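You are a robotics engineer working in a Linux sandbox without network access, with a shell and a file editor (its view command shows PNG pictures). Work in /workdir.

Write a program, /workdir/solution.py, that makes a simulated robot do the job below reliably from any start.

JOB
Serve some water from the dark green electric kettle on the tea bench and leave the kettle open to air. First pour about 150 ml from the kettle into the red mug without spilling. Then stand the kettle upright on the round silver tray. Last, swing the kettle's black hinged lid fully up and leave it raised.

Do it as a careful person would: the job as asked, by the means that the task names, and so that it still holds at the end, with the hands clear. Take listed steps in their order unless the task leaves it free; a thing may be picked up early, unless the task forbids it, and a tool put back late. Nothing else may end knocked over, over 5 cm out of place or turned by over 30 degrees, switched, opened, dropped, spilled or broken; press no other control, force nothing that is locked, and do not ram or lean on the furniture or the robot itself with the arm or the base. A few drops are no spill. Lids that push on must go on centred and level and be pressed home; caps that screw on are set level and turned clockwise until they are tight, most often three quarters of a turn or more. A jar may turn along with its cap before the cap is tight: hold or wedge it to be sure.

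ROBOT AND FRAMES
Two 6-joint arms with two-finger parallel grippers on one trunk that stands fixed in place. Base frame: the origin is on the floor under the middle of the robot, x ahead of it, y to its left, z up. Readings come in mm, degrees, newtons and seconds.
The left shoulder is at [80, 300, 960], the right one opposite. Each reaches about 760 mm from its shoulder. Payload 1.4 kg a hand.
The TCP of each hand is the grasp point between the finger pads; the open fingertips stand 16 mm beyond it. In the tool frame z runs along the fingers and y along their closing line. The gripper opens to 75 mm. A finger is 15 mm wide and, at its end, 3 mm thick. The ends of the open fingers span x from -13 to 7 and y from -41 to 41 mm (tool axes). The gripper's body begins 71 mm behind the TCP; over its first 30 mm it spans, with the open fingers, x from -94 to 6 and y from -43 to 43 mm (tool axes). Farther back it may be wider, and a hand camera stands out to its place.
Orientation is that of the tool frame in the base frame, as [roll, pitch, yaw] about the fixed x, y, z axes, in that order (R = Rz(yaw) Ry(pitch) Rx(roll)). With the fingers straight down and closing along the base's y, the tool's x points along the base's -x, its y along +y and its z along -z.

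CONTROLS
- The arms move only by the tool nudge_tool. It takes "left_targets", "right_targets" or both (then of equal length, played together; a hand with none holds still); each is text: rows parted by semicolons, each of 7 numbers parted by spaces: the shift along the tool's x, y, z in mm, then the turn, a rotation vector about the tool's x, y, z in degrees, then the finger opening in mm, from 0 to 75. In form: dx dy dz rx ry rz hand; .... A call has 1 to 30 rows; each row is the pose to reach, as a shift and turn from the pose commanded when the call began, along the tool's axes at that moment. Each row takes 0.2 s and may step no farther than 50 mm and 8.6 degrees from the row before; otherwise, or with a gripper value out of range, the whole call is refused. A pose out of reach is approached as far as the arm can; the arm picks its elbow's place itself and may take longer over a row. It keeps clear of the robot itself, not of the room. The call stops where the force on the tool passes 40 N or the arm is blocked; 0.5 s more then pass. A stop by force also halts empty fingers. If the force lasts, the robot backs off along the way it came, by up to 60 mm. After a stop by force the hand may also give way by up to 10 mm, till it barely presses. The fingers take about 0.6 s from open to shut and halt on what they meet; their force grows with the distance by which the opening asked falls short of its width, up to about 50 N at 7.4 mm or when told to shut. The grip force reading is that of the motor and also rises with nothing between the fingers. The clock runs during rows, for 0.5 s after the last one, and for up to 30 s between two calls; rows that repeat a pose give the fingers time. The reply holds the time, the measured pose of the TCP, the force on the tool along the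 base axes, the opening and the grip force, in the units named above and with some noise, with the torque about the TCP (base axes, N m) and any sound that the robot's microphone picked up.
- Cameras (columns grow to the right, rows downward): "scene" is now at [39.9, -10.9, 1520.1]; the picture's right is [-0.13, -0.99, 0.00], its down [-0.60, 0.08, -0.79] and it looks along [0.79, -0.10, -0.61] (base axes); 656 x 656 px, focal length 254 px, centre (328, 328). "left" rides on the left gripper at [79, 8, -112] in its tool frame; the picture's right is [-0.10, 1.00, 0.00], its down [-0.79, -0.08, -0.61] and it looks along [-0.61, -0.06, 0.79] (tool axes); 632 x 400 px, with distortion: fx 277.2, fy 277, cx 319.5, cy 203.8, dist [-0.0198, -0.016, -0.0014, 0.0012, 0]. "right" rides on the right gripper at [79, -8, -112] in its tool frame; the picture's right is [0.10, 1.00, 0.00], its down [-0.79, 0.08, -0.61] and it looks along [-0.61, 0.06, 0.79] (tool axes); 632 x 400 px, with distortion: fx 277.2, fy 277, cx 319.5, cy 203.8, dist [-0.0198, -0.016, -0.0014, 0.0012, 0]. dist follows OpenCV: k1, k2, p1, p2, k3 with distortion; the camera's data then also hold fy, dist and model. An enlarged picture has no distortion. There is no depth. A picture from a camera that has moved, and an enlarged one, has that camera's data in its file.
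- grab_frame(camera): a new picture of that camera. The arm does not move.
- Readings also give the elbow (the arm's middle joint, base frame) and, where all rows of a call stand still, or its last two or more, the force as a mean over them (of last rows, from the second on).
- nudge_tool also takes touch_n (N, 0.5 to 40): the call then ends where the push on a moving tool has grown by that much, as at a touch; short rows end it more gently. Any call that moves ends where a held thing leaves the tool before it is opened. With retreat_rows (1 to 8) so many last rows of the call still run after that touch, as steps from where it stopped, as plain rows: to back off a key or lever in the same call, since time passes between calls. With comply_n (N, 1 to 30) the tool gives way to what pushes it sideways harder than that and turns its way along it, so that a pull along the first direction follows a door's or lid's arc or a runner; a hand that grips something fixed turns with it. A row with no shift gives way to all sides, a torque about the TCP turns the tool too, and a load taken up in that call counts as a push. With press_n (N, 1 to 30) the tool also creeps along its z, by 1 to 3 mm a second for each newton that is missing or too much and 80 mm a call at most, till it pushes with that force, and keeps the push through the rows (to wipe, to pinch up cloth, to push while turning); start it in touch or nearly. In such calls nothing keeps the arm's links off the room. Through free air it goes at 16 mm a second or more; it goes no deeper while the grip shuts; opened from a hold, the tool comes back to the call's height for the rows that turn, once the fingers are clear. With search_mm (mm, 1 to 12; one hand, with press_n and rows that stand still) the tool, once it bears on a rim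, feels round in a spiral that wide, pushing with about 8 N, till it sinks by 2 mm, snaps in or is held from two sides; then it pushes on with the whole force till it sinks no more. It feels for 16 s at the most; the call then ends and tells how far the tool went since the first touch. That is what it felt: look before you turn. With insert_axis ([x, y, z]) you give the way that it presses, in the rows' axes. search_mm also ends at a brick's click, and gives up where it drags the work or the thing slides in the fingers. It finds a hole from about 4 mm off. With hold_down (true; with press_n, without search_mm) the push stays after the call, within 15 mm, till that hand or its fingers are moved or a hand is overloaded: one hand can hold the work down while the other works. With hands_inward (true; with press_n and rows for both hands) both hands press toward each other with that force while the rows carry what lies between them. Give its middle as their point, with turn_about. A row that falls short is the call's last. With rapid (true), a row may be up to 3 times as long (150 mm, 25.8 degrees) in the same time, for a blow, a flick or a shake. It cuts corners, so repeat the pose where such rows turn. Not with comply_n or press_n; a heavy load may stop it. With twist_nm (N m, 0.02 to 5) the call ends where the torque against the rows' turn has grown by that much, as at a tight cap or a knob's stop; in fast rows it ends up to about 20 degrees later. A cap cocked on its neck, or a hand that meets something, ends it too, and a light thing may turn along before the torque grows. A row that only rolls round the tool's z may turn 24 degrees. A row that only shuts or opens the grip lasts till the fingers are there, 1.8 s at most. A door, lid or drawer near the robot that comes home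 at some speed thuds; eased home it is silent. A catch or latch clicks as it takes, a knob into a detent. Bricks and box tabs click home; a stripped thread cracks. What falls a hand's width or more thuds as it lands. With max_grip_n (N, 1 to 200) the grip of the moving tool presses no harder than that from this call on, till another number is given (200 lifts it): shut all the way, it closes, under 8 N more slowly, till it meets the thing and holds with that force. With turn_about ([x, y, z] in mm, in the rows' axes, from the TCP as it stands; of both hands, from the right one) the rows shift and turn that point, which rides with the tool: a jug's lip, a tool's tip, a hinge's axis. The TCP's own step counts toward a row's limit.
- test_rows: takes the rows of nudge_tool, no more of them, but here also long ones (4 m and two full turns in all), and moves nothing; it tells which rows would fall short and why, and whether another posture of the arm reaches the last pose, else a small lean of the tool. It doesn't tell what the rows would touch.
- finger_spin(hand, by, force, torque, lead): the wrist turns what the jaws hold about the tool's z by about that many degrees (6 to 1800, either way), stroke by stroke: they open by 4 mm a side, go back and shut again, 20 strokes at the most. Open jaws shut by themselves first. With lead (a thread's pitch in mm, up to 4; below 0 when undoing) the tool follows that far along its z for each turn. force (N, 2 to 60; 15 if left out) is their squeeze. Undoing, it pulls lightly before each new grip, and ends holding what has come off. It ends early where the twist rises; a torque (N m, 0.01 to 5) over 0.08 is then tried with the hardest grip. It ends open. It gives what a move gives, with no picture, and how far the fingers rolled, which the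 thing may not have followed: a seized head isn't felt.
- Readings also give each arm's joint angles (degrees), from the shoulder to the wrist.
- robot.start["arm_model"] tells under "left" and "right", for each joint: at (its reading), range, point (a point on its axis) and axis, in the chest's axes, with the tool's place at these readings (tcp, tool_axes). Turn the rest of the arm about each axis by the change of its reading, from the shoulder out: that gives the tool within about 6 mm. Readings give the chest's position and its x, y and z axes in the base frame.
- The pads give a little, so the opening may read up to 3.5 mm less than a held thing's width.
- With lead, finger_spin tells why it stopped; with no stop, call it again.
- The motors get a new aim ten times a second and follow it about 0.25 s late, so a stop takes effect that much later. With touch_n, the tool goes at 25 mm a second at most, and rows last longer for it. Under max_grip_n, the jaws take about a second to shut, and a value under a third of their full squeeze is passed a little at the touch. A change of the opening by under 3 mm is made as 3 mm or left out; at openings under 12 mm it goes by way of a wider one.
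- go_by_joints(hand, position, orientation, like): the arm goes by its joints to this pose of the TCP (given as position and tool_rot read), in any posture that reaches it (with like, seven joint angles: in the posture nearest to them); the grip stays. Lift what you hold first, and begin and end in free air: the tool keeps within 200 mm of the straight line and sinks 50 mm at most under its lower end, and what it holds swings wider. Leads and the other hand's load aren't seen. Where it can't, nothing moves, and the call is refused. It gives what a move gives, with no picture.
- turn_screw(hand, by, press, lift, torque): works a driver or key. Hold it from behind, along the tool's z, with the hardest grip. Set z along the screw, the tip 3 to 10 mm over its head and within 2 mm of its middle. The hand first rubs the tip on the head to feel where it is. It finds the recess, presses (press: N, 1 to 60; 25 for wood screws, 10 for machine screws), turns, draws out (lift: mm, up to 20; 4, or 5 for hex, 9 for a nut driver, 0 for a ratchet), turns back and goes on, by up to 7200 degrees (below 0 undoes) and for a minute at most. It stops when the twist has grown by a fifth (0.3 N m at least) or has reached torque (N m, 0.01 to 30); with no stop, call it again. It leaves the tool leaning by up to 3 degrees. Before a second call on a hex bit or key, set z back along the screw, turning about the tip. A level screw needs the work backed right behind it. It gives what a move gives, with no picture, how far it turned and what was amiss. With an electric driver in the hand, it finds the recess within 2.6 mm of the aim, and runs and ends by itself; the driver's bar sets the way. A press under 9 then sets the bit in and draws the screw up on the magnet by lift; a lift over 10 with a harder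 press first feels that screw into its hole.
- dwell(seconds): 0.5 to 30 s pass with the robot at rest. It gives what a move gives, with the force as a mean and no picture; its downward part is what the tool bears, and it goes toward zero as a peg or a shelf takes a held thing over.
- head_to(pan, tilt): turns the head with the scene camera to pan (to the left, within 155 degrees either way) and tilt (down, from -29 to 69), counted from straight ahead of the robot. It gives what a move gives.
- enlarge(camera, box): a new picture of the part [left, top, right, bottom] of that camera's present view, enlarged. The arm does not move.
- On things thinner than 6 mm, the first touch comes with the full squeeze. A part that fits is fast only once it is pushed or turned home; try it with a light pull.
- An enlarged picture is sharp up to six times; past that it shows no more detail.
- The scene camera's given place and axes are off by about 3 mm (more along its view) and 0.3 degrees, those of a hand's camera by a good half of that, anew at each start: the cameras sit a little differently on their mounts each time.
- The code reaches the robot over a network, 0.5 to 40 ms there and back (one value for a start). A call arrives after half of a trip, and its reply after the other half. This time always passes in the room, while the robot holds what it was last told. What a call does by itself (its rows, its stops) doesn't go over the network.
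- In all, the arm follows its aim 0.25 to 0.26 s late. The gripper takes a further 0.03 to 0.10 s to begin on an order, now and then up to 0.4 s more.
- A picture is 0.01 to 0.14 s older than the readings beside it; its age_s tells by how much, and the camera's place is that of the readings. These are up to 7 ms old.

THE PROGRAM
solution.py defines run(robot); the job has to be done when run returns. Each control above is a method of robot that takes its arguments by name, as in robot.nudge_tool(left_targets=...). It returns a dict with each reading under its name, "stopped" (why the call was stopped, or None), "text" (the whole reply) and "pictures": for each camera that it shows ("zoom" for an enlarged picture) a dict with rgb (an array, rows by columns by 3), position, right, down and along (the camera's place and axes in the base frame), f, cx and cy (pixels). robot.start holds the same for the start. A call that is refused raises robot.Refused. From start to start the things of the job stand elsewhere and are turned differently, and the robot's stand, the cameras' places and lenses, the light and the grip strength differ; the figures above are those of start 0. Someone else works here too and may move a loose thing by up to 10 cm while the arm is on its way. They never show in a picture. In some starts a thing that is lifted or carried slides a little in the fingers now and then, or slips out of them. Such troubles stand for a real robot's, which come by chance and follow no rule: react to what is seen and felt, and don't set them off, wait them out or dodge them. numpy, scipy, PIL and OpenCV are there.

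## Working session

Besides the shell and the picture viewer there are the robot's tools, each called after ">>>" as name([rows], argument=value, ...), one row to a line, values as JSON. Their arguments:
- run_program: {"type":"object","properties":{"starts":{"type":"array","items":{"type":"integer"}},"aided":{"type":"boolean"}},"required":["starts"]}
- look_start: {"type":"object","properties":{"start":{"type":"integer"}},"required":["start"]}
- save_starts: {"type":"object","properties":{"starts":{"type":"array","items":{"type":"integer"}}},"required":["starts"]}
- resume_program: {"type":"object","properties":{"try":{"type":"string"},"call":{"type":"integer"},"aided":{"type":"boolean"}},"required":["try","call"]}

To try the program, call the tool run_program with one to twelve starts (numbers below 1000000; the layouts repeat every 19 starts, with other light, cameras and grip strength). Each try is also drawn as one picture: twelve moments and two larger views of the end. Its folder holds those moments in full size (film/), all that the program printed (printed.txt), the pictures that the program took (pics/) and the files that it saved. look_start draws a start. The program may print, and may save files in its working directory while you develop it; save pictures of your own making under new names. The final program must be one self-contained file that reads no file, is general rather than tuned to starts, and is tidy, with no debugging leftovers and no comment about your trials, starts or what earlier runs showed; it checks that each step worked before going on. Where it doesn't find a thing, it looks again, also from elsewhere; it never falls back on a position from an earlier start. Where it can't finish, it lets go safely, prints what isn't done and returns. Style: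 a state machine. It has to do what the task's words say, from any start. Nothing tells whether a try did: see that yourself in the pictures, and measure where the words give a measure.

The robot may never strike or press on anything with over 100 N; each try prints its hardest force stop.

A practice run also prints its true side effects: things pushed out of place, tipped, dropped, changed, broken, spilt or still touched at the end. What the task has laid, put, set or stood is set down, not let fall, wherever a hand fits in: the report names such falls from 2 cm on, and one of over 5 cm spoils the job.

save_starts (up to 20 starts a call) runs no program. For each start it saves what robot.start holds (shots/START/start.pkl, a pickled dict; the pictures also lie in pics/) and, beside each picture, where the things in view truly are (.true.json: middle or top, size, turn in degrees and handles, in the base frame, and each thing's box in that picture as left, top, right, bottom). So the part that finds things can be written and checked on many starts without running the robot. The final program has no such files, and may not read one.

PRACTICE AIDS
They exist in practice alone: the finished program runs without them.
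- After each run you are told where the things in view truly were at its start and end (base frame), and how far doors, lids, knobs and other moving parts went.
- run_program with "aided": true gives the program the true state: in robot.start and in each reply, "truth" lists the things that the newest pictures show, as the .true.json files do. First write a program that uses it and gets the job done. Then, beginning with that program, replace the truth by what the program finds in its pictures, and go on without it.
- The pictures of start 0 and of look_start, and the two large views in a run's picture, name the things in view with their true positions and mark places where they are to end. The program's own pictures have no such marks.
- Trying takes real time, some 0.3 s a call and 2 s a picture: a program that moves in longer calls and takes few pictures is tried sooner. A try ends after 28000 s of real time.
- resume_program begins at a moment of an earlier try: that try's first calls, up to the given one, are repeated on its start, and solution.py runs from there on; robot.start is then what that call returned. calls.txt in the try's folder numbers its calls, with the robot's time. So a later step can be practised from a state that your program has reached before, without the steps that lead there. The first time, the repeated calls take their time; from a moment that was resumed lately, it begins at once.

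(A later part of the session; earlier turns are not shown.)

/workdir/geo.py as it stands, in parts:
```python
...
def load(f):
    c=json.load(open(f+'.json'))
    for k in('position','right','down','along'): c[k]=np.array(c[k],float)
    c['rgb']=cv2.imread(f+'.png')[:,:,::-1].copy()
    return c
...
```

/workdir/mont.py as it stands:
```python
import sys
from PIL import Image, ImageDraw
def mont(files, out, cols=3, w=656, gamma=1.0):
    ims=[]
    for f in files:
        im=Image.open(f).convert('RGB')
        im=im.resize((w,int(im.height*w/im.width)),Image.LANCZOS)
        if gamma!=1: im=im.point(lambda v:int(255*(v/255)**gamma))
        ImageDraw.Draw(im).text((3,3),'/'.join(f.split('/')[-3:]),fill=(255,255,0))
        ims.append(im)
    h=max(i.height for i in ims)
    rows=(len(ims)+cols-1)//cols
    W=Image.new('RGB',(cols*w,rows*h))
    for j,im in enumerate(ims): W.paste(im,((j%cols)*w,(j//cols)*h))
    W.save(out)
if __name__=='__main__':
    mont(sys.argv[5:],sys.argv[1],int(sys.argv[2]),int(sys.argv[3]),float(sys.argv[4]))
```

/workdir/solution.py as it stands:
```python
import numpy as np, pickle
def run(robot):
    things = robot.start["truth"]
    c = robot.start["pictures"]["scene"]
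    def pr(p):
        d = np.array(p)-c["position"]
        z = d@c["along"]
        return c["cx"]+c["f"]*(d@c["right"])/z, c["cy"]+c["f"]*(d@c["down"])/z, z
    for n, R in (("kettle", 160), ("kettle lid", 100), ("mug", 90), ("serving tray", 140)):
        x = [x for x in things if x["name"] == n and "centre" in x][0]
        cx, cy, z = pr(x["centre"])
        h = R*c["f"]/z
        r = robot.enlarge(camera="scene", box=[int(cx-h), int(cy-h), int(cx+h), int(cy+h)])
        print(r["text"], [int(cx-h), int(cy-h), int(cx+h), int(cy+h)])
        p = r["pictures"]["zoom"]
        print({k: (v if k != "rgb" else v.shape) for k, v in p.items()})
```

View /workdir/pics/a.png

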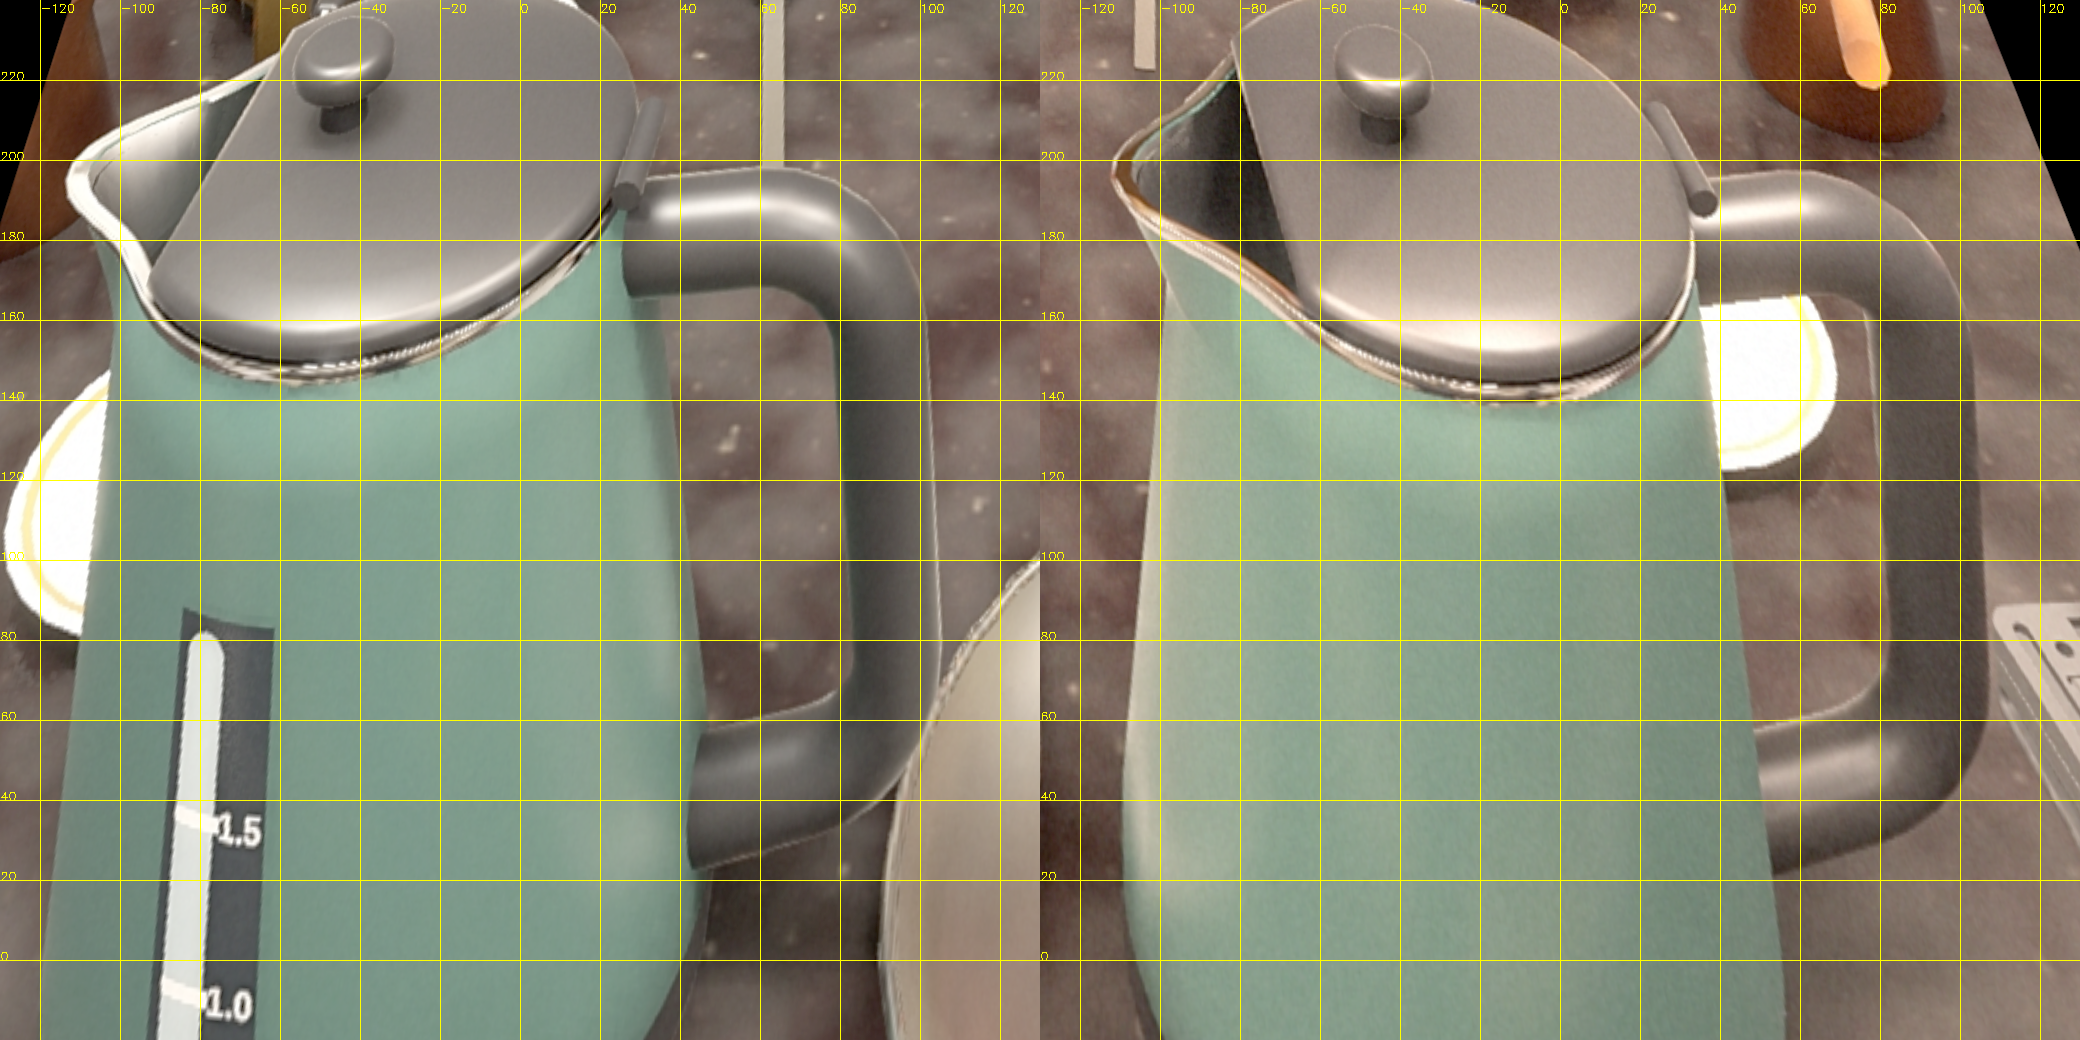

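```bash
mkdir -p /workdir/dev; cd /workdir; cat > dev/base.py <<'EOF'
import math
import pickle

import cv2
import numpy as np
from scipy.spatial.transform import Rotation

UP = np.array([0.0, 0.0, 1.0])


def rot(axis, degrees):
    axis = np.asarray(axis, float)
    return Rotation.from_rotvec(axis / np.linalg.norm(axis) * math.radians(degrees)).as_matrix()


def rotvec(R):
    return np.degrees(Rotation.from_matrix(R).as_rotvec())


def pose(R, p):
    T = np.eye(4)
    T[:3, :3], T[:3, 3] = R, p
    return T


def inv(T):
    return pose(T[:3, :3].T, -T[:3, :3].T @ T[:3, 3])


def apply(T, P):
    return np.asarray(P, float) @ T[:3, :3].T + T[:3, 3]


def heading(degrees):
    return np.array([math.cos(math.radians(degrees)), math.sin(math.radians(degrees)), 0.0])


def blend(A, B, s):
    turn = Rotation.from_matrix(A[:3, :3].T @ B[:3, :3]).as_rotvec()
    return pose(A[:3, :3] @ Rotation.from_rotvec(turn * s).as_matrix(), A[:3, 3] * (1 - s) + B[:3, 3] * s)


def gap(A, B):
    return np.linalg.norm(A[:3, 3] - B[:3, 3]), np.linalg.norm(rotvec(A[:3, :3].T @ B[:3, :3]))


def level_tool(yaw, pitch=0.0):
    """Tool axes with the fingers along the heading yaw, pitched down, closing horizontally."""
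    R = np.array([[0.0, 0, 1], [0, 1, 0], [-1, 0, 0]])
    return rot(UP, yaw) @ rot([0, 1, 0], pitch) @ R


class Kin:
    """Joints: bearing, shoulder, elbow, wrist pitch, wrist yaw (to the left), roll."""
    UPPER, FORE, BEND, LINK, HAND, OFFSET, ROOT = 264.0, 252.3, 13.76, 74.0, 166.3, 44.0, 20.0

    def __init__(self, side):
        self.side = side
        self.sign = 1.0 if side == "left" else -1.0
        self.base = np.array([60.0, 300.0 * self.sign, 960.0])
        self.low = np.array([-148.0, -88, 2, -88, -88, -118])
        self.high = np.array([148.0, 118, 175, 88, 88, 118])

    def from_reading(self, a):
        s = self.sign
        return np.array([-s * a[0], a[1], a[3], a[4], s * (a[5] - 90), -s * a[6]])

    def chain(self, q):
        out, left = heading(q[0]), heading(q[0] + 90)
        def along(a):
            return out * math.sin(math.radians(a)) + UP * math.cos(math.radians(a))
        shoulder = self.base + self.ROOT * out
        elbow = shoulder + self.UPPER * along(q[1])
        fore = elbow + self.FORE * along(q[1] + q[2] - self.BEND)
        link = along(q[1] + q[2] + q[3])
        wrist = fore + self.LINK * link
        x0 = along(q[1] + q[2] + q[3] + 90)
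        c, s = math.cos(math.radians(q[4])), math.sin(math.radians(q[4]))
        z, y0 = c * link + s * left, c * left - s * link
        c, s = math.cos(math.radians(q[5])), math.sin(math.radians(q[5]))
        x, y = c * x0 + s * y0, c * y0 - s * x0
        T = pose(np.column_stack([x, y, z]), wrist + self.HAND * z + self.OFFSET * x)
        return shoulder, elbow, fore, wrist, T

    def fk(self, q):
        return self.chain(q)[4]

    def ik(self, T):
        x, z = T[:3, 0], T[:3, 2]
        w = T[:3, 3] - self.HAND * z - self.OFFSET * x - self.base
        q0 = math.degrees(math.atan2(w[1], w[0]))
        out, left = heading(q0), heading(q0 + 90)
        side = max(-1.0, min(1.0, z @ left))
        a = math.atan2(z @ out, z[2])
        if a < -math.pi / 2:
            a += 2 * math.pi
        link = out * math.sin(a) + UP * math.cos(a)
        x0 = out * math.cos(a) - UP * math.sin(a)
        y0 = math.sqrt(1 - side * side) * left - side * link
        r, h = w @ out - self.ROOT - self.LINK * math.sin(a), w[2] - self.LINK * math.cos(a)
        c = (r * r + h * h - self.UPPER ** 2 - self.FORE ** 2) / (2 * self.UPPER * self.FORE)
        if abs(c) > 1:
            return None
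        e = math.acos(c)
        q1 = math.degrees(math.atan2(r, h) - math.atan2(self.FORE * math.sin(e), self.UPPER + self.FORE * c))
        q2 = math.degrees(e) + self.BEND
        return np.array([q0, q1, q2, math.degrees(a) - q1 - q2, math.degrees(math.asin(side)),
                         math.degrees(math.atan2(x @ y0, x @ x0))])

    def margin(self, q):
        return -99.0 if q is None else float(min((q - self.low).min(), (self.high - q).min()))


def read_pose(r, side):
    return pose(Rotation.from_euler("xyz", r[side + "_tool_rot"], degrees=True).as_matrix(), r[side + "_position"])
EOF
python3 - <<'EOF'
import sys; sys.path.insert(0,'dev')
from base import *
np.set_printoptions(precision=1,suppress=True)
for i in (0,1,7,8,18):
    s=pickle.load(open(f'shots/{i}/start.pkl','rb'))
    for side in('left','right'):
        k=Kin(side); q=k.from_reading(s[side+'_joint angles']); T=read_pose(s,side)
        print(i,side,q,k.ik(T),gap(k.fk(q),T))
        m=s['arm_model'][side]
        # random check with PoE
        a=np.array(m['at'])+np.array([20,-10,0,15,-30,25,40.])
        M=pose(np.array(m['tool_axes']).T,m['tcp']); G=np.eye(4)
        for j in range(7):
            if j==2: continue
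            R=rot(m['axis'][j],a[j]-m['at'][j]); p=np.array(m['point'][j]); G=G@pose(R,p-R@p)
        M=G@M; M[2,3]+=960
        print('    ',gap(M,k.fk(k.from_reading(a))), k.ik(M), k.from_reading(a))
EOF
```

```text
0 left [ -0.    7.9 118.2  53.3   0.2   0.3] [ -0.    7.8 118.3  53.2   0.2   0.3] (np.float64(0.19000121671965436), np.float64(0.10110414959984097))
     (np.float64(0.02797549393403012), np.float64(0.004108320410882698)) [-20.   -2.1 133.2  23.3  25.2 -39.7] [-20.   -2.1 133.2  23.3  25.2 -39.7]
0 right [ -0.2   8.  118.3  53.6  -0.1  -0.3] [ -0.2   8.  118.4  53.5  -0.1  -0.3] (np.float64(0.26826451225528797), np.float64(0.0007404792678877642))
     (np.float64(0.08541743532904848), np.float64(0.01033807327147404)) [ 19.8  -2.  133.3  23.6 -25.1  39.7] [ 19.8  -2.  133.3  23.5 -25.1  39.7]
1 left [-0.3  4.9 87.4 87.9  0.4 -0.3] [-0.3  4.8 87.4 87.9  0.4 -0.3] (np.float64(0.3296549618672264), np.float64(0.002341592487201109))
     (np.float64(0.06280757734486984), np.float64(0.008490148455654753)) [-20.3  -5.1 102.4  57.9  25.4 -40.3] [-20.3  -5.1 102.4  57.9  25.4 -40.3]
1 right [-36.2   1.4  90.8  87.6  -0.4 -36. ] [-36.2   1.4  90.7  87.7  -0.5 -36. ] (np.float64(0.3817949057020496), np.float64(0.06461672133809654))
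     (np.float64(0.022976420649560025), np.float64(0.004353509254447813)) [-16.2  -8.7 105.8  57.6 -25.4   4. ] [-16.2  -8.7 105.8  57.6 -25.5   4. ]
7 left [16.5 26.  94.4 59.5  0.4 17.1] [16.4 26.  94.4 59.5  0.4 17.1] (np.float64(0.47087471887628246), np.float64(0.10348109523003798))
     (np.float64(0.07670466646222891), np.float64(0.004958727669810962)) [ -3.5  16.  109.4  29.5  25.4 -22.9] [ -3.6  16.  109.4  29.5  25.4 -22.9]
7 right [  0.2   8.  118.3  53.5   0.1  -0.2] [  0.2   8.  118.2  53.6   0.1  -0.2] (np.float64(0.2711789006396232), np.float64(0.0007805337614856452))
     (np.float64(0.10047648363648669), np.float64(0.009892959472014113)) [ 20.2  -2.1 133.3  23.5 -24.9  39.8] [ 20.2  -2.  133.3  23.5 -24.9  39.8]
8 left [15.4  4.2 88.1 87.7  0.2 15.4] [15.4  4.3 88.  87.7  0.2 15.4] (np.float64(0.06368354675230685), np.float64(0.04743565398192317))
     (np.float64(0.06273080444849177), np.float64(0.0010770134022021012)) [ -4.6  -5.8 103.1  57.7  25.2 -24.6] [ -4.6  -5.8 103.1  57.7  25.2 -24.6]
8 right [-36.2   1.4  90.7  87.6  -0.3 -35.9] [-36.2   1.3  90.8  87.5  -0.3 -35.9] (np.float64(0.24463710391763274), np.float64(0.08749781051888088))
     (np.float64(0.13118221676453826), np.float64(0.005169433723920347)) [-16.2  -8.7 105.8  57.6 -25.3   4.1] [-16.2  -8.7 105.7  57.6 -25.3   4.1]
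18 left [16.5 25.9 93.7 61.1  0.4 17. ] [16.5 25.8 93.8 61.1  0.3 17. ] (np.float64(0.626049415374809), np.float64(0.07906411056730679))
     (np.float64(0.12309254263343063), np.float64(0.004094414766914427)) [ -3.5  15.9 108.7  31.1  25.4 -23. ] [ -3.5  15.9 108.7  31.1  25.4 -23. ]
18 right [  0.2   8.  118.3  53.6   0.2  -0.3] [  0.2   8.  118.3  53.6   0.2  -0.4] (np.float64(0.09601696146133863), np.float64(0.10000913805821011))
     (np.float64(0.0587203286957481), np.float64(0.005961389158949512)) [ 20.2  -2.  133.3  23.6 -24.8  39.7] [ 20.2  -2.  133.3  23.6 -24.8  39.7]
```

```bash
cd /workdir; cat > dev/exp_lib.py <<'EOF'

np.set_printoptions(precision=1, suppress=True, linewidth=200)

class Bot:
    def __init__(self, robot):
        self.robot = robot
        self.r = robot.start
        self.kin = {s: Kin(s) for s in ("left", "right")}
        self.cmd = {s: read_pose(self.r, s) for s in self.kin} if "left_position" in self.r else {}
        self.grip = {"left": 75.0, "right": 75.0}
        self.cam = robot.start["pictures"].get("scene") if robot.start.get("pictures") else None
        self.truth = robot.start.get("truth")
        self.log = []

    def note(self, r):
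        if "left_position" in r:
            self.r = r
        if "truth" in r:
            self.truth = r["truth"]
        return r

    def thing(self, name):
        return [x for x in self.truth if x["name"] == name and "centre" in x][0]

    def path(self, side, poses, grip=None, step=45, turn=7.5, **kw):
        dense, last = [], self.cmd[side]
        for T in poses:
            d, a = gap(last, T)
            n = max(1, math.ceil(d / step), math.ceil(a / turn))
            dense += [blend(last, T, (i + 1) / n) for i in range(n)]
            last = T
        if grip is not None:
            self.grip[side] = grip
        while dense:
            part, dense = dense[:30], dense[30:]
            rows = []
            for T in part:
                D = inv(self.cmd[side]) @ T
                rows.append(" ".join("%.3f" % v for v in [*D[:3, 3], *rotvec(D[:3, :3]), self.grip[side]]))
            r = self.note(self.robot.nudge_tool(**{side + "_targets": "; ".join(rows)}, **kw))
            self.cmd[side] = part[-1]
            odd = {k: v for k, v in r.items() if isinstance(v, str) and k != "text"}
            if odd:
                print("   odd:", odd)
            if r["stopped"]:
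                return r
        return r

    def joints(self, side, q, **kw):
        k = self.kin[side]
        q0 = k.ik(self.cmd[side])
        n = int(np.abs(q - q0).max() / 4) + 1
        return self.path(side, [k.fk(q0 + (np.array(q) - q0) * (i + 1) / n) for i in range(n)], **kw)

    def show(self, side, tag=""):
        r = self.r
        T = read_pose(r, side)
        C = self.cmd[side]
        k = self.kin[side]
        print(tag, side, "t=%.1f" % r["clock"], "pos", T[:3, 3], "err", T[:3, 3] - C[:3, 3], "rot err", rotvec(T[:3, :3] @ C[:3, :3].T),
              "dq", k.from_reading(r[side + "_joint angles"]) - k.ik(C), "F", r.get(side + "_mean force", r[side + "_wrist_force"]), "Tq", r[side + "_torque"], "w", r[side + "_grip_width"], r[side + "_finger_force"])

    def zoom(self, p, R, camera="scene"):
        c = self.cam if camera == "scene" else self.robot.grab_frame(camera=camera)["pictures"][camera]
        d = np.array(p) - c["position"]
        z = d @ c["along"]
        u, v, h = c["cx"] + c["f"] * (d @ c["right"]) / z, c["cy"] + c["f"] * (d @ c["down"]) / z, R * c["f"] / z
        H, W = c["rgb"].shape[:2]
        return self.note(self.robot.enlarge(camera=camera, box=[max(0, int(u - h)), max(0, int(v - h)), min(W, int(u + h)), min(H, int(v + h))]))

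    def head(self, pan, tilt):
        r = self.note(self.robot.head_to(pan=pan, tilt=tilt))
        if "scene" not in r["pictures"]:
            r = self.robot.grab_frame(camera="scene")
        self.cam = r["pictures"]["scene"]

    def kettle(self):
        k = self.thing("kettle")
        h = heading(k["yaw"])
        c = np.array(k["centre"]) - 29 * h
        c[2] = 920
        return pose(rot(UP, k["yaw"]), c)

    def ready(self, side, bearing=0):
        T = self.cmd[side].copy()
        if T[2, 3] < 1000:
            T[2, 3] = 1025
            self.path(side, [T])
        self.joints(side, np.array([bearing, -55, 135, 20, 0, 0.0]))
EOF
cat > dev/e1.py <<'EOF'

def run(robot):
    b = Bot(robot)
    for s in ("left", "right"):
        b.ready(s, 20 if s == "left" else -10)
        b.show(s)
    for pan in (70, 140, -70, -140):
        b.head(pan, 35)
    b.head(0, 45)
    K = b.kettle()
    bar = apply(K, [120, 0, 148])
    G = pose(level_tool(0), bar)
    pre = G @ pose(np.eye(3), [0, 0, -90])
    k = b.kin["right"]
    print(k.ik(G), k.ik(pre))
    b.joints("right", k.ik(pre), grip=50)
    b.show("right", "pre")
    b.zoom(bar + [0, 0, -20], 200)
    robot.grab_frame(camera="right")
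    b.path("right", [G], step=15)
    b.show("right", "in")
    b.zoom(bar, 100)
    robot.grab_frame(camera="right")
    b.path("right", [G] * 5, grip=0)
    b.show("right", "shut")
    b.zoom(bar, 100)
    print(b.thing("kettle"))
    for dz in (10, 20, 30, 45, 60, 80):
        b.path("right", [pose(np.eye(3), [0, 0, dz]) @ G] * 3, step=10)
        b.show("right", "lift %d" % dz)
        print(b.thing("kettle"), b.thing("kettle lid"))
    b.zoom(bar + [0, 50, 0], 200)
    robot.grab_frame(camera="right")
    for i in range(3):
        b.note(robot.dwell(seconds=5))
        b.show("right", "dwell")
        print(b.thing("kettle"))
    b.path("right", [G], step=8)
    b.show("right", "down")
    b.path("right", [G] * 4, grip=50)
    b.path("right", [pre])
    print(b.thing("kettle"))
EOF
cat dev/base.py dev/exp_lib.py dev/e1.py > solution.py
```

```text
(no output)
```

>>> run_program(starts=[1], aided=true)

```text
start 1: the program ran to its end; ended at 57 s after 34 calls; force stops 0; side effects: none; picture: runs/004_start1/film.png
truly, at the start (base frame, mm): kettle middle [550.0, 149.0, 1018.0], turned -90.0 degrees; mug middle [531.0, -308.0, 969.0], turned 104.0 degrees; serving tray top [550.0, -60.0, 922.0], turned 0.0 degrees; kettle lid middle [551.0, 177.0, 1119.0], turned to -0.0 degrees (shut 0.0, open 82.0); kettle switch middle [453.0, 125.0, 942.0], turned to -0.0 degrees (shut 0.0, open 14.0); saucer middle [670.0, 280.0, 928.0], turned -115.0 degrees; spoons drawer middle [528.0, 121.0, 764.0], slid to 0.0 (shut 0.0, open 336.0); tokens drawer middle [528.0, -330.0, 764.0], slid to 0.0 (shut 0.0, open 336.0); tea glass middle [660.0, -380.0, 966.0], turned 150.0 degrees; serving tray middle [550.0, -60.0, 930.0], turned 0.0 degrees
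truly, at the end (base frame, mm): kettle middle [554.0, 145.0, 1018.0], turned -87.0 degrees; mug middle [531.0, -308.0, 969.0], turned 104.0 degrees; serving tray top [550.0, -60.0, 922.0], turned 0.0 degrees; kettle lid middle [553.0, 173.0, 1119.0], turned to -0.0 degrees (shut 0.0, open 82.0); kettle switch middle [459.0, 117.0, 942.0], turned to 0.0 degrees (shut 0.0, open 14.0); serving tray middle [550.0, -60.0, 930.0], turned 0.0 degrees; spoons drawer middle [528.0, 121.0, 764.0], slid to 0.0 (shut 0.0, open 336.0); saucer middle [670.0, 280.0, 928.0], turned -115.0 degrees; coffee pot middle [749.0, -139.0, 972.0], turned -80.0 degrees; teaspoon middle [861.0, 140.0, 924.0], turned 10.0 degrees; coffee plate dial middle [823.0, 300.0, 962.0], turned to 0.0 degrees (shut 0.0, open 160.0)
truly, parts that move: kettle lid turns from 0 (shut) to 82 (open) degrees: -0 at the start, -0 to -0 on the way, -0 at the end; kettle switch turns from 0 (shut) to 14 (open) degrees: -0 at the start, -0 to -0 on the way, 0 at the end; spoons drawer slides from 0 (shut) to 336 (open) mm: 0 at the start, 0 to 0 on the way, 0 at the end; tokens drawer slides from 0 (shut) to 336 (open) mm: 0 at the start, 0 to 0 on the way, 0 at the end; coffee plate dial turns from 0 (shut) to 160 (open) degrees: 0 at the start, 0 to 0 on the way, 0 at the end; coffee plunger slides from 0 (shut) to 12 (open) mm: -0 at the start, -0 to -0 on the way, -0 at the end; sugar plunger slides from 0 (shut) to 12 (open) mm: -0 at the start, -0 to -0 on the way, -0 at the end
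 3.7 0.3 0.2] F [-4.86, -5.29, -8.29] Tq [0.06, -0.35, -0.17] w 22.8 59.9
{'name': 'kettle', 'centre': [552.0, 148.0, 1025.0], 'size': [219.0, 156.0, 196.0], 'yaw': -88.0, 'tilt': 4, 'foot_top_z': [917.0, 1132.0], 'handles': [[556.0, 55.0, 1046.0]]} {'name': 'kettle lid', 'centre': [555.0, 182.0, 1124.0], 'handles': [[555.0, 200.0, 1146.0]], 'moves': 'turns', 'axis': [1.0, 0.03, -0.04], 'pivot': [557.0, 124.0, 1127.0], 'now': -0.0, 'shut_open': [0.0, 82.0]}
lift 80 right t=35.2 pos [ 546.6   57.  1089.4] err [ -3.4  -1.  -58.6] rot err [-7.8  6.9  0.6] dq [ 0.1  1.9  3.   5.4  0.6 -0.2] F [-5.96, -5.74, -9.56] Tq [-0.04, -0.18, -0.12] w 22.8 59.6
{'name': 'kettle', 'centre': [550.0, 145.0, 1029.0], 'size': [219.0, 156.0, 196.0], 'yaw': -88.0, 'tilt': 7, 'foot_top_z': [916.0, 1142.0], 'handles': [[554.0, 53.0, 1053.0]]} {'name': 'kettle lid', 'centre': [555.0, 183.0, 1126.0], 'handles': [[555.0, 202.0, 1148.0]], 'moves': 'turns', 'axis': [1.0, 0.03, -0.06], 'pivot': [557.0, 125.0, 1132.0], 'now': -0.0, 'shut_open': [0.0, 82.0]}
dwell right t=40.8 pos [ 546.7   57.2 1089.7] err [ -3.3  -0.8 -58.3] rot err [-7.8  6.9  0.7] dq [ 0.1  1.9  2.9  5.4  0.6 -0.3] F [-5.04, -5.22, -8.53] Tq [-0.04, -0.13, -0.02] w 22.8 59.7
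{'name': 'kettle', 'centre': [550.0, 145.0, 1029.0], 'size': [219.0, 156.0, 196.0], 'yaw': -88.0, 'tilt': 7, 'foot_top_z': [916.0, 1142.0], 'handles': [[554.0, 54.0, 1054.0]]}
dwell right t=46.3 pos [ 546.8   57.4 1089.9] err [ -3.2  -0.6 -58.1] rot err [-7.9  6.9  0.7] dq [ 0.1  1.9  2.8  5.5  0.6 -0.3] F [-4.62, -4.76, -8.22] Tq [-0.01, -0.16, -0.05] w 22.8 59.8
{'name': 'kettle', 'centre': [550.0, 145.0, 1029.0], 'size': [219.0, 156.0, 196.0], 'yaw': -88.0, 'tilt': 7, 'foot_top_z': [916.0, 1143.0], 'handles': [[554.0, 54.0, 1054.0]]}
dwell right t=51.8 pos [ 547.2   57.7 1090.3] err [ -2.8  -0.3 -57.7] rot err [-7.9  6.9  0.7] dq [ 0.1  2.   2.7  5.5  0.6 -0.4] F [-4.19, -4.22, -7.84] Tq [-0.03, -0.15, -0.01] w 22.8 60.1
{'name': 'kettle', 'centre': [550.0, 145.0, 1029.0], 'size': [219.0, 156.0, 196.0], 'yaw': -88.0, 'tilt': 7, 'foot_top_z': [916.0, 1143.0], 'handles': [[555.0, 54.0, 1054.0]]}
down right t=54.3 pos [ 548.3   54.6 1066.3] err [-1.7 -3.4 -1.7] rot err [-1.7  1.2 -0.4] dq [ 0.  -0.4 -0.3  2.5 -0.5 -0.4] F [1.1, 3.0, 1.9] Tq [-0.16, 0.26, -0.04] w 22.8 60.3
{'name': 'kettle', 'centre': [554.0, 145.0, 1018.0], 'size': [219.0, 156.0, 196.0], 'yaw': -87.0, 'tilt': 0, 'foot_top_z': [920.0, 1116.0], 'handles': [[558.0, 52.0, 1033.0]]}
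```

```bash
cd /workdir; cut -c1-260 runs/004_start1/printed.txt; ls runs/004_start1/pics/*.png; python3 mont.py pics/a.png 4 500 0.7 $(ls runs/004_start1/pics/*.png | grep -v 000_)
```

```text
 left t=4.0 pos [ 307.5  389.5 1128.7] err [-0.3 -0.7  0.7] rot err [-0.1  0.2 -0.1] dq [-0.1  0.2 -0.4  0.5  0.   0. ] F [-0.3, 2.6, 3.7] Tq [0.02, 0.18, -0.08] w 75.1 0.1
 right t=8.0 pos [ 318.6 -346.6 1128.1] err [-1.1 -0.8  0.1] rot err [-0.3  0.5  0.1] dq [-0.5  0.1 -0.4  0.7  0.6 -0.5] F [0.0, -1.4, -0.1] Tq [-0.01, 0.05, 0.04] w 75.1 0.1
[ 47.9  33.5  85.9 -29.4 -47.9  -0. ] [ 56.9  22.  103.3 -35.3 -56.9  -0. ]
pre right t=24.3 pos [ 460.2   55.4 1068.1] err [ 0.2 -2.6  0.1] rot err [-0.   0.   0.2] dq [-0.3 -0.5  0.7 -0.2  0.5 -0.1] F [-0.1, -1.4, 0.7] Tq [-0.09, 0.06, 0.05] w 50.0 0.0
in right t=26.0 pos [ 546.7   57.  1071.7] err [-3.3 -1.   3.7] rot err [ 0.  -0.3  0. ] dq [ 0.2 -0.8  0.8 -0.5 -0.2 -0.4] F [-3.7, -3.4, -2.1] Tq [0.0, -0.1, -0.07] w 50.0 0.0
shut right t=27.8 pos [ 546.3   56.6 1065.8] err [-3.7 -1.4 -2.2] rot err [-1.6  0.8  0.2] dq [ 0.2 -0.6  0.7  1.1 -0.  -0.8] F [-5.0, -4.11, -0.03] Tq [-0.02, -0.01, 0.19] w 22.8 59.5
{'name': 'kettle', 'centre': [552.0, 148.0, 1018.0], 'size': [219.0, 156.0, 196.0], 'yaw': -88.0, 'tilt': 0, 'foot_top_z': [920.0, 1116.0], 'handles': [[555.0, 54.0, 1033.0]]}
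lift 10 right t=29.0 pos [ 546.7   56.5 1067.2] err [ -3.3  -1.5 -10.8] rot err [-1.8  1.2  0.1] dq [ 0.2 -0.1  1.3  0.6 -0.1 -0.5] F [-5.37, -4.87, -3.17] Tq [0.15, -0.34, 0.24] w 22.8 59.7
{'name': 'kettle', 'centre': [553.0, 148.0, 1018.0], 'size': [219.0, 156.0, 196.0], 'yaw': -88.0, 'tilt': 0, 'foot_top_z': [920.0, 1117.0], 'handles': [[556.0, 54.0, 1034.0]]} {'name': 'kettle lid', 'centre': [553.0, 176.0, 1119.0], 'handles': [[552.0, 192.0, 
lift 20 right t=30.1 pos [ 547.2   56.9 1068.6] err [ -2.8  -1.1 -19.4] rot err [-2.2  2.1  0.1] dq [ 0.1  0.5  1.4  1.3 -0.   0.1] F [-5.51, -5.41, -4.87] Tq [0.19, -0.34, 0.04] w 22.8 60.8
{'name': 'kettle', 'centre': [553.0, 148.0, 1019.0], 'size': [219.0, 156.0, 196.0], 'yaw': -88.0, 'tilt': 1, 'foot_top_z': [920.0, 1118.0], 'handles': [[556.0, 55.0, 1035.0]]} {'name': 'kettle lid', 'centre': [554.0, 177.0, 1119.0], 'handles': [[553.0, 194.0, 
lift 30 right t=31.2 pos [ 547.2   57.7 1070.6] err [ -2.8  -0.3 -27.4] rot err [-2.8  2.9  0.2] dq [0.1 0.9 1.9 1.6 0.1 0.4] F [-4.43, -4.67, -5.95] Tq [0.16, -0.39, -0.04] w 22.8 59.9
{'name': 'kettle', 'centre': [553.0, 149.0, 1019.0], 'size': [219.0, 156.0, 196.0], 'yaw': -88.0, 'tilt': 1, 'foot_top_z': [919.0, 1120.0], 'handles': [[556.0, 56.0, 1036.0]]} {'name': 'kettle lid', 'centre': [554.0, 178.0, 1120.0], 'handles': [[553.0, 195.0, 
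lift 45 right t=32.5 pos [ 547.4   58.2 1075.2] err [ -2.6   0.2 -37.8] rot err [-4.1  4.1  0.4] dq [0.1 1.4 2.  2.8 0.3 0.5] F [-4.63, -4.85, -7.07] Tq [0.19, -0.21, -0.08] w 22.8 60.4
{'name': 'kettle', 'centre': [553.0, 149.0, 1022.0], 'size': [219.0, 156.0, 196.0], 'yaw': -88.0, 'tilt': 2, 'foot_top_z': [919.0, 1125.0], 'handles': [[556.0, 56.0, 1040.0]]} {'name': 'kettle lid', 'centre': [555.0, 180.0, 1122.0], 'handles': [[554.0, 197.0, 
lift 60 right t=33.9 pos [ 547.7   58.1 1081.2] err [ -2.3   0.1 -46.8] rot err [-5.5  5.2  0.4] dq [0.1 1.7 2.3 3.7 0.3 0.2] F [-4.86, -5.29, -8.29] Tq [0.06, -0.35, -0.17] w 22.8 59.9
{'name': 'kettle', 'centre': [552.0, 148.0, 1025.0], 'size': [219.0, 156.0, 196.0], 'yaw': -88.0, 'tilt': 4, 'foot_top_z': [917.0, 1132.0], 'handles': [[556.0, 55.0, 1046.0]]} {'name': 'kettle lid', 'centre': [555.0, 182.0, 1124.0], 'handles': [[555.0, 200.0, 
lift 80 right t=35.2 pos [ 546.6   57.  1089.4] err [ -3.4  -1.  -58.6] rot err [-7.8  6.9  0.6] dq [ 0.1  1.9  3.   5.4  0.6 -0.2] F [-5.96, -5.74, -9.56] Tq [-0.04, -0.18, -0.12] w 22.8 59.6
{'name': 'kettle', 'centre': [550.0, 145.0, 1029.0], 'size': [219.0, 156.0, 196.0], 'yaw': -88.0, 'tilt': 7, 'foot_top_z': [916.0, 1142.0], 'handles': [[554.0, 53.0, 1053.0]]} {'name': 'kettle lid', 'centre': [555.0, 183.0, 1126.0], 'handles': [[555.0, 202.0, 
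dwell right t=40.8 pos [ 546.7   57.2 1089.7] err [ -3.3  -0.8 -58.3] rot err [-7.8  6.9  0.7] dq [ 0.1  1.9  2.9  5.4  0.6 -0.3] F [-5.04, -5.22, -8.53] Tq [-0.04, -0.13, -0.02] w 22.8 59.7
{'name': 'kettle', 'centre': [550.0, 145.0, 1029.0], 'size': [219.0, 156.0, 196.0], 'yaw': -88.0, 'tilt': 7, 'foot_top_z': [916.0, 1142.0], 'handles': [[554.0, 54.0, 1054.0]]}
dwell right t=46.3 pos [ 546.8   57.4 1089.9] err [ -3.2  -0.6 -58.1] rot err [-7.9  6.9  0.7] dq [ 0.1  1.9  2.8  5.5  0.6 -0.3] F [-4.62, -4.76, -8.22] Tq [-0.01, -0.16, -0.05] w 22.8 59.8
{'name': 'kettle', 'centre': [550.0, 145.0, 1029.0], 'size': [219.0, 156.0, 196.0], 'yaw': -88.0, 'tilt': 7, 'foot_top_z': [916.0, 1143.0], 'handles': [[554.0, 54.0, 1054.0]]}
dwell right t=51.8 pos [ 547.2   57.7 1090.3] err [ -2.8  -0.3 -57.7] rot err [-7.9  6.9  0.7] dq [ 0.1  2.   2.7  5.5  0.6 -0.4] F [-4.19, -4.22, -7.84] Tq [-0.03, -0.15, -0.01] w 22.8 60.1
{'name': 'kettle', 'centre': [550.0, 145.0, 1029.0], 'size': [219.0, 156.0, 196.0], 'yaw': -88.0, 'tilt': 7, 'foot_top_z': [916.0, 1143.0], 'handles': [[555.0, 54.0, 1054.0]]}
down right t=54.3 pos [ 548.3   54.6 1066.3] err [-1.7 -3.4 -1.7] rot err [-1.7  1.2 -0.4] dq [ 0.  -0.4 -0.3  2.5 -0.5 -0.4] F [1.1, 3.0, 1.9] Tq [-0.16, 0.26, -0.04] w 22.8 60.3
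{'name': 'kettle', 'centre': [554.0, 145.0, 1018.0], 'size': [219.0, 156.0, 196.0], 'yaw': -87.0, 'tilt': 0, 'foot_top_z': [920.0, 1116.0], 'handles': [[558.0, 52.0, 1033.0]]}
runs/004_start1/pics/000_left.png
runs/004_start1/pics/000_right.png
runs/004_start1/pics/000_scene.png
runs/004_start1/pics/005_scene.png
runs/004_start1/pics/007_scene.png
runs/004_start1/pics/009_scene.png
runs/004_start1/pics/011_scene.png
runs/004_start1/pics/013_scene.png
runs/004_start1/pics/015_zoom.png
runs/004_start1/pics/016_right.png
runs/004_start1/pics/019_zoom.png
runs/004_start1/pics/020_right.png
runs/004_start1/pics/022_zoom.png
runs/004_start1/pics/030_zoom.png
runs/004_start1/pics/031_right.png
```

View /workdir/pics/a.png

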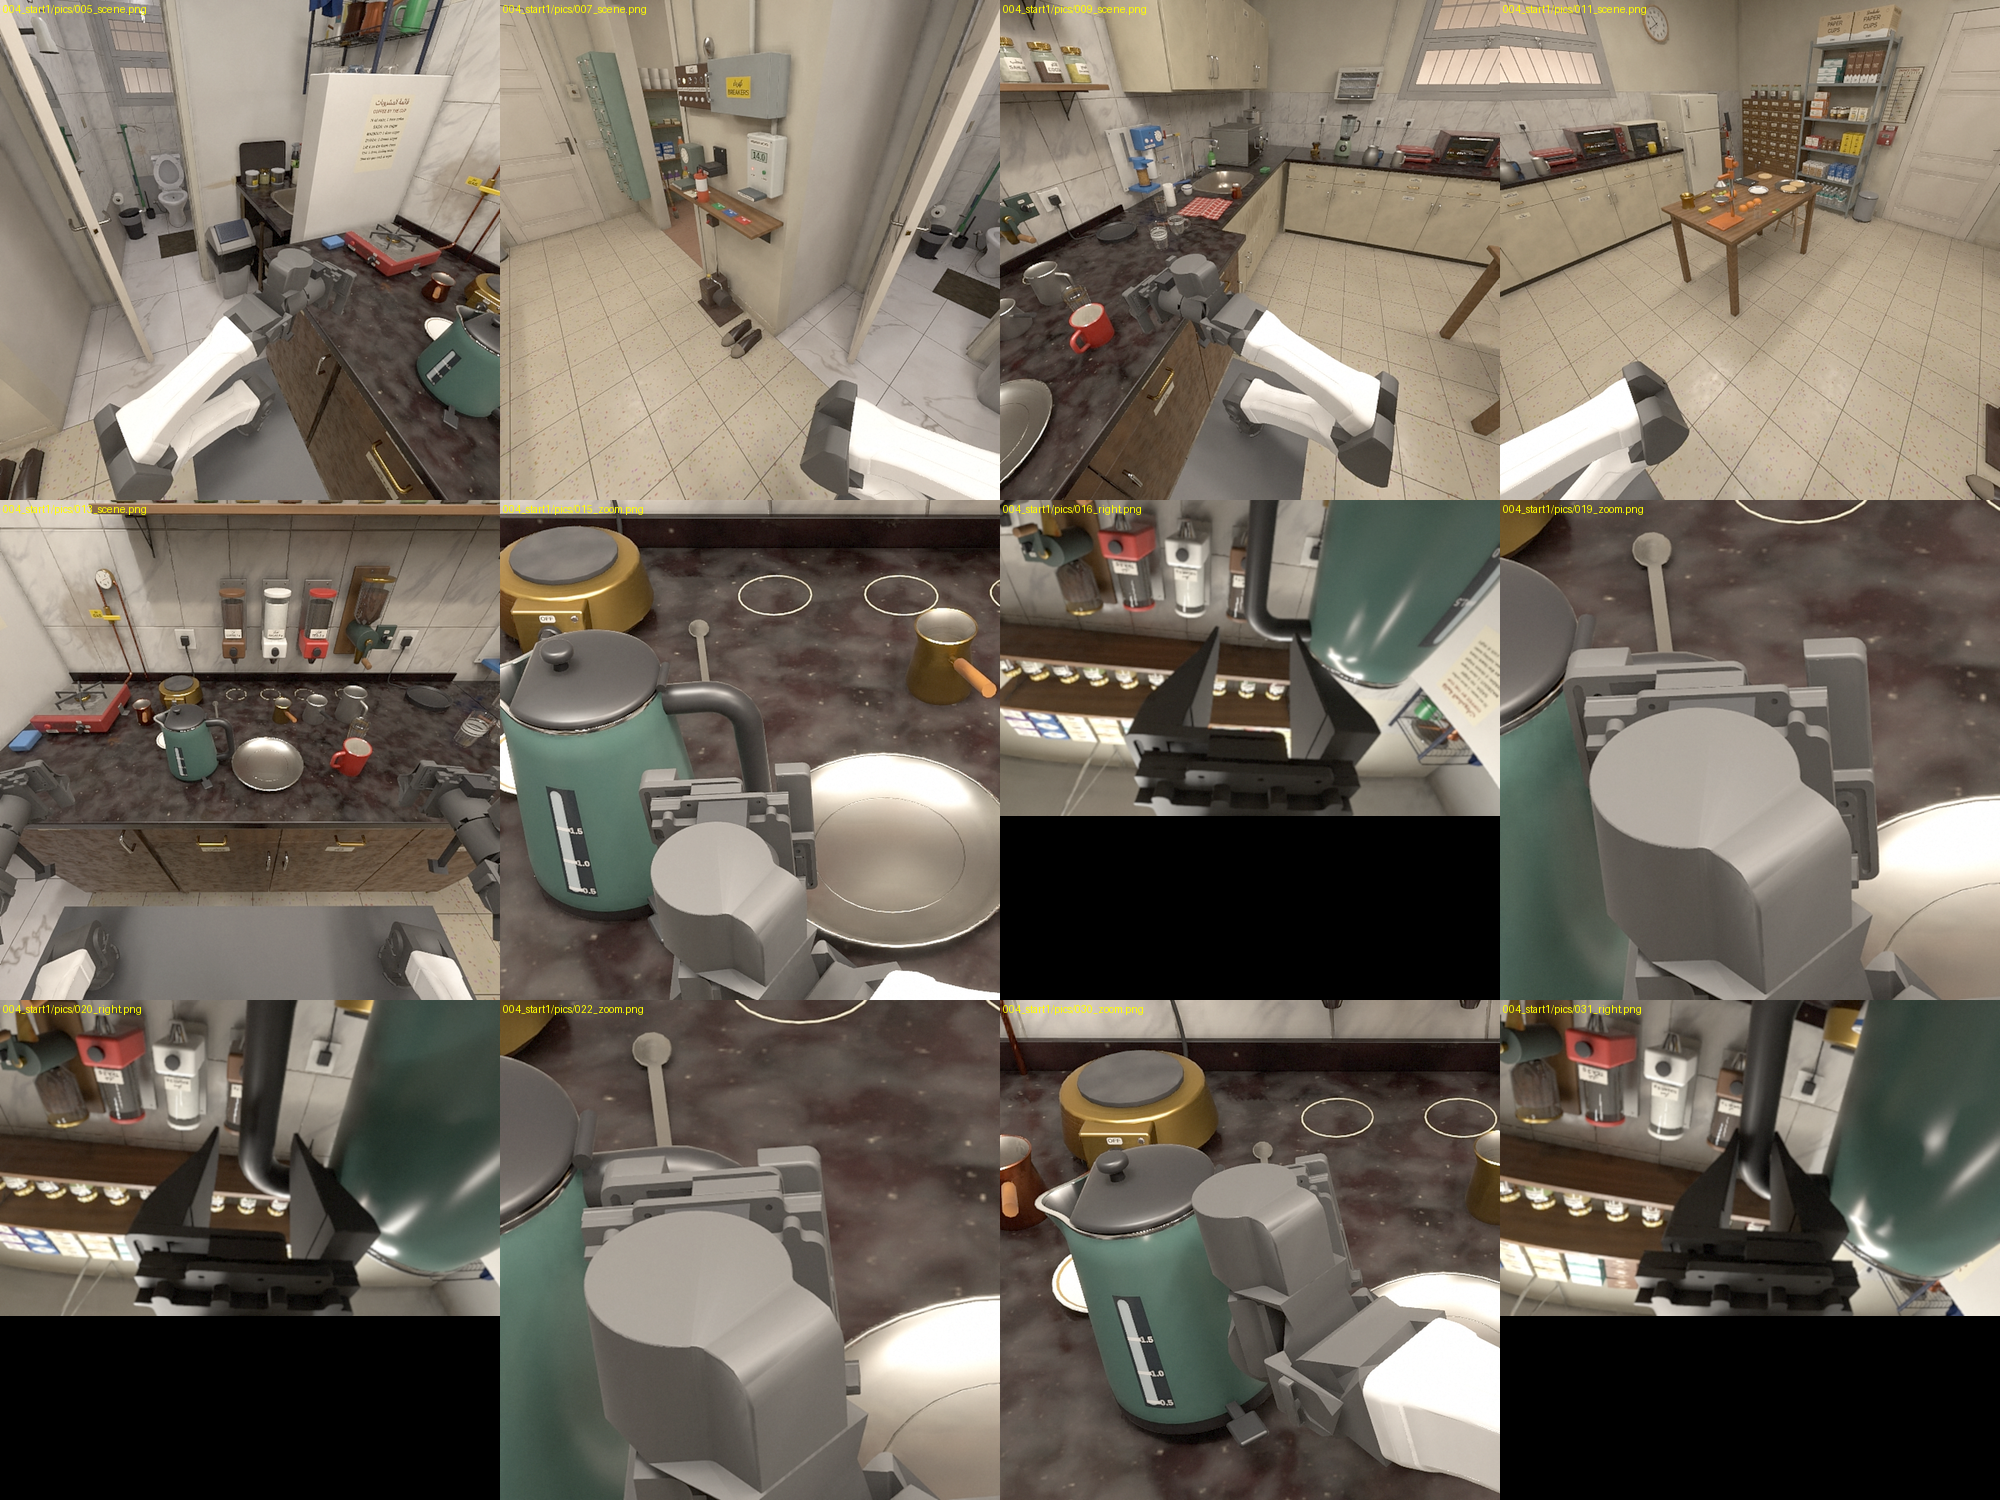

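```bash
cd /workdir; cat >> dev/exp_lib.py <<'EOF'

    def points(self):
        out = {}
        for x in self.truth:
            if x["name"].startswith("kettle"):
                out[x["name"] + " c"] = x["centre"]
                out[x["name"] + " h"] = x["handles"][0]
                if "pivot" in x:
                    out[x["name"] + " p"] = x["pivot"]
                if x["name"] == "kettle lid":
                    out["ax"] = np.array(x["pivot"]) + 100 * np.array(x["axis"])
                    if abs(x["now"]) > 1:
                        del out["kettle lid c"], out["kettle lid h"]
        return out

    MODEL = {"kettle c": (29, 0, 98), "kettle h": (122.6, 0, 113), "kettle lid c": (1, 0.5, 199), "kettle lid h": (-15, 0, 222),
             "kettle lid p": (59.3, 0, 199), "ax": (59.3, 100, 199), "kettle switch c": (53, -96.7, 22), "kettle switch h": (56, -101, 26), "kettle switch p": (34.2, -63, 22)}

    def true_pose(self):
        p = self.points()
        A = np.array([self.MODEL[k] for k in p], float)
        B = np.array([p[k] for k in p], float)
        R = Rotation.align_vectors(B - B.mean(0), A - A.mean(0))[0].as_matrix()
        return pose(R, B.mean(0) - R @ A.mean(0))

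    def q(self, side):
        return self.kin[side].from_reading(self.r[side + "_joint angles"])

    def servo(self, side, T, n=3, gain=0.9):
        k = self.kin[side]
        qd = k.ik(T)
        for i in range(n):
            self.joints(side, k.ik(self.cmd[side]) + gain * (qd - self.q(side)))

    def record(self, side, tag):
        K = self.true_pose()
        T = read_pose(self.r, side)
        self.log.append(dict(tag=tag, side=side, cmd=self.cmd[side].copy(), read=T, q=self.q(side), K=K, F=self.r.get(side + "_mean force", self.r[side + "_wrist_force"]), Tq=self.r[side + "_torque"], t=self.r["clock"]))
        H = inv(T) @ K
        if not hasattr(self, "H0"):
            self.H0 = H
        self.show(side, tag)
        print("      kettle", K[:3, 3], "up", K[:3, 2] * 57.3, "in hand: bar", apply(H, [121, 0, 148]), "rot", rotvec(H[:3, :3] @ self.H0[:3, :3].T))
        pickle.dump(self.log, open("log.pkl", "wb"))
EOF
cat > dev/e2.py <<'EOF'

def run(robot):
    b = Bot(robot)
    for s in ("left", "right"):
        b.ready(s, 10 if s == "left" else -30)
    b.head(0, 45)
    K = b.kettle()
    bar = apply(K, [120, 0, 148])
    G = pose(level_tool(0), bar + [6, 0, 0])
    pre = G @ pose(np.eye(3), [0, 0, -90])
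    S = "left"
    k = b.kin[S]
    b.joints(S, np.array([-50, -55, 135, 20, 0, 0.0]), grip=50)
    b.joints(S, k.ik(pre))
    robot.grab_frame(camera=S)
    b.path(S, [G], step=15)
    b.servo(S, G, 1)
    b.record(S, "in")
    b.note(robot.grab_frame(camera=S))
    b.path(S, [b.cmd[S]] * 5, grip=0)
    b.head(0, 45)
    b.record(S, "shut")
    for dz in (10, 20, 30, 40, 50, 50, 50):
        b.servo(S, pose(np.eye(3), [0, 0, dz]) @ G, 2)
        b.record(S, "lift %d" % dz)
    b.zoom(bar + [0, 50, 0], 200)
    robot.grab_frame(camera=S)
    b.head(0, 45)
    def go(T, tag):
        q = k.ik(T) + k.ik(b.cmd[S]) - b.q(S)
        b.joints(S, q, step=20, turn=3)
        b.servo(S, T, 2)
        b.note(robot.dwell(seconds=1))
        b.record(S, tag)
    for (x, y, z, yaw, roll) in [(556, 55, 1200, 0, 0), (450, 55, 1200, 0, 0), (450, -50, 1200, -30, 0), (450, -50, 1200, -30, -15), (450, -50, 1200, -30, -25), (450, -50, 1200, -30, 0),
                                 (400, -150, 1200, -70, 0), (380, -200, 1200, -100, 0), (380, -200, 1200, -100, -20), (380, -200, 1200, -100, 0), (450, -50, 1200, -30, 0), (556, 55, 1200, 0, 0), (556, 55, 1120, 0, 0)]:
        go(pose(level_tool(yaw) @ rot(UP, roll), [x, y, z]), str((x, y, z, yaw, roll)))
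    b.zoom(bar + [0, 50, 0], 200)
    robot.grab_frame(camera=S)
EOF
cat dev/base.py dev/exp_lib.py dev/e2.py > solution.py
```

```text
(no output)
```

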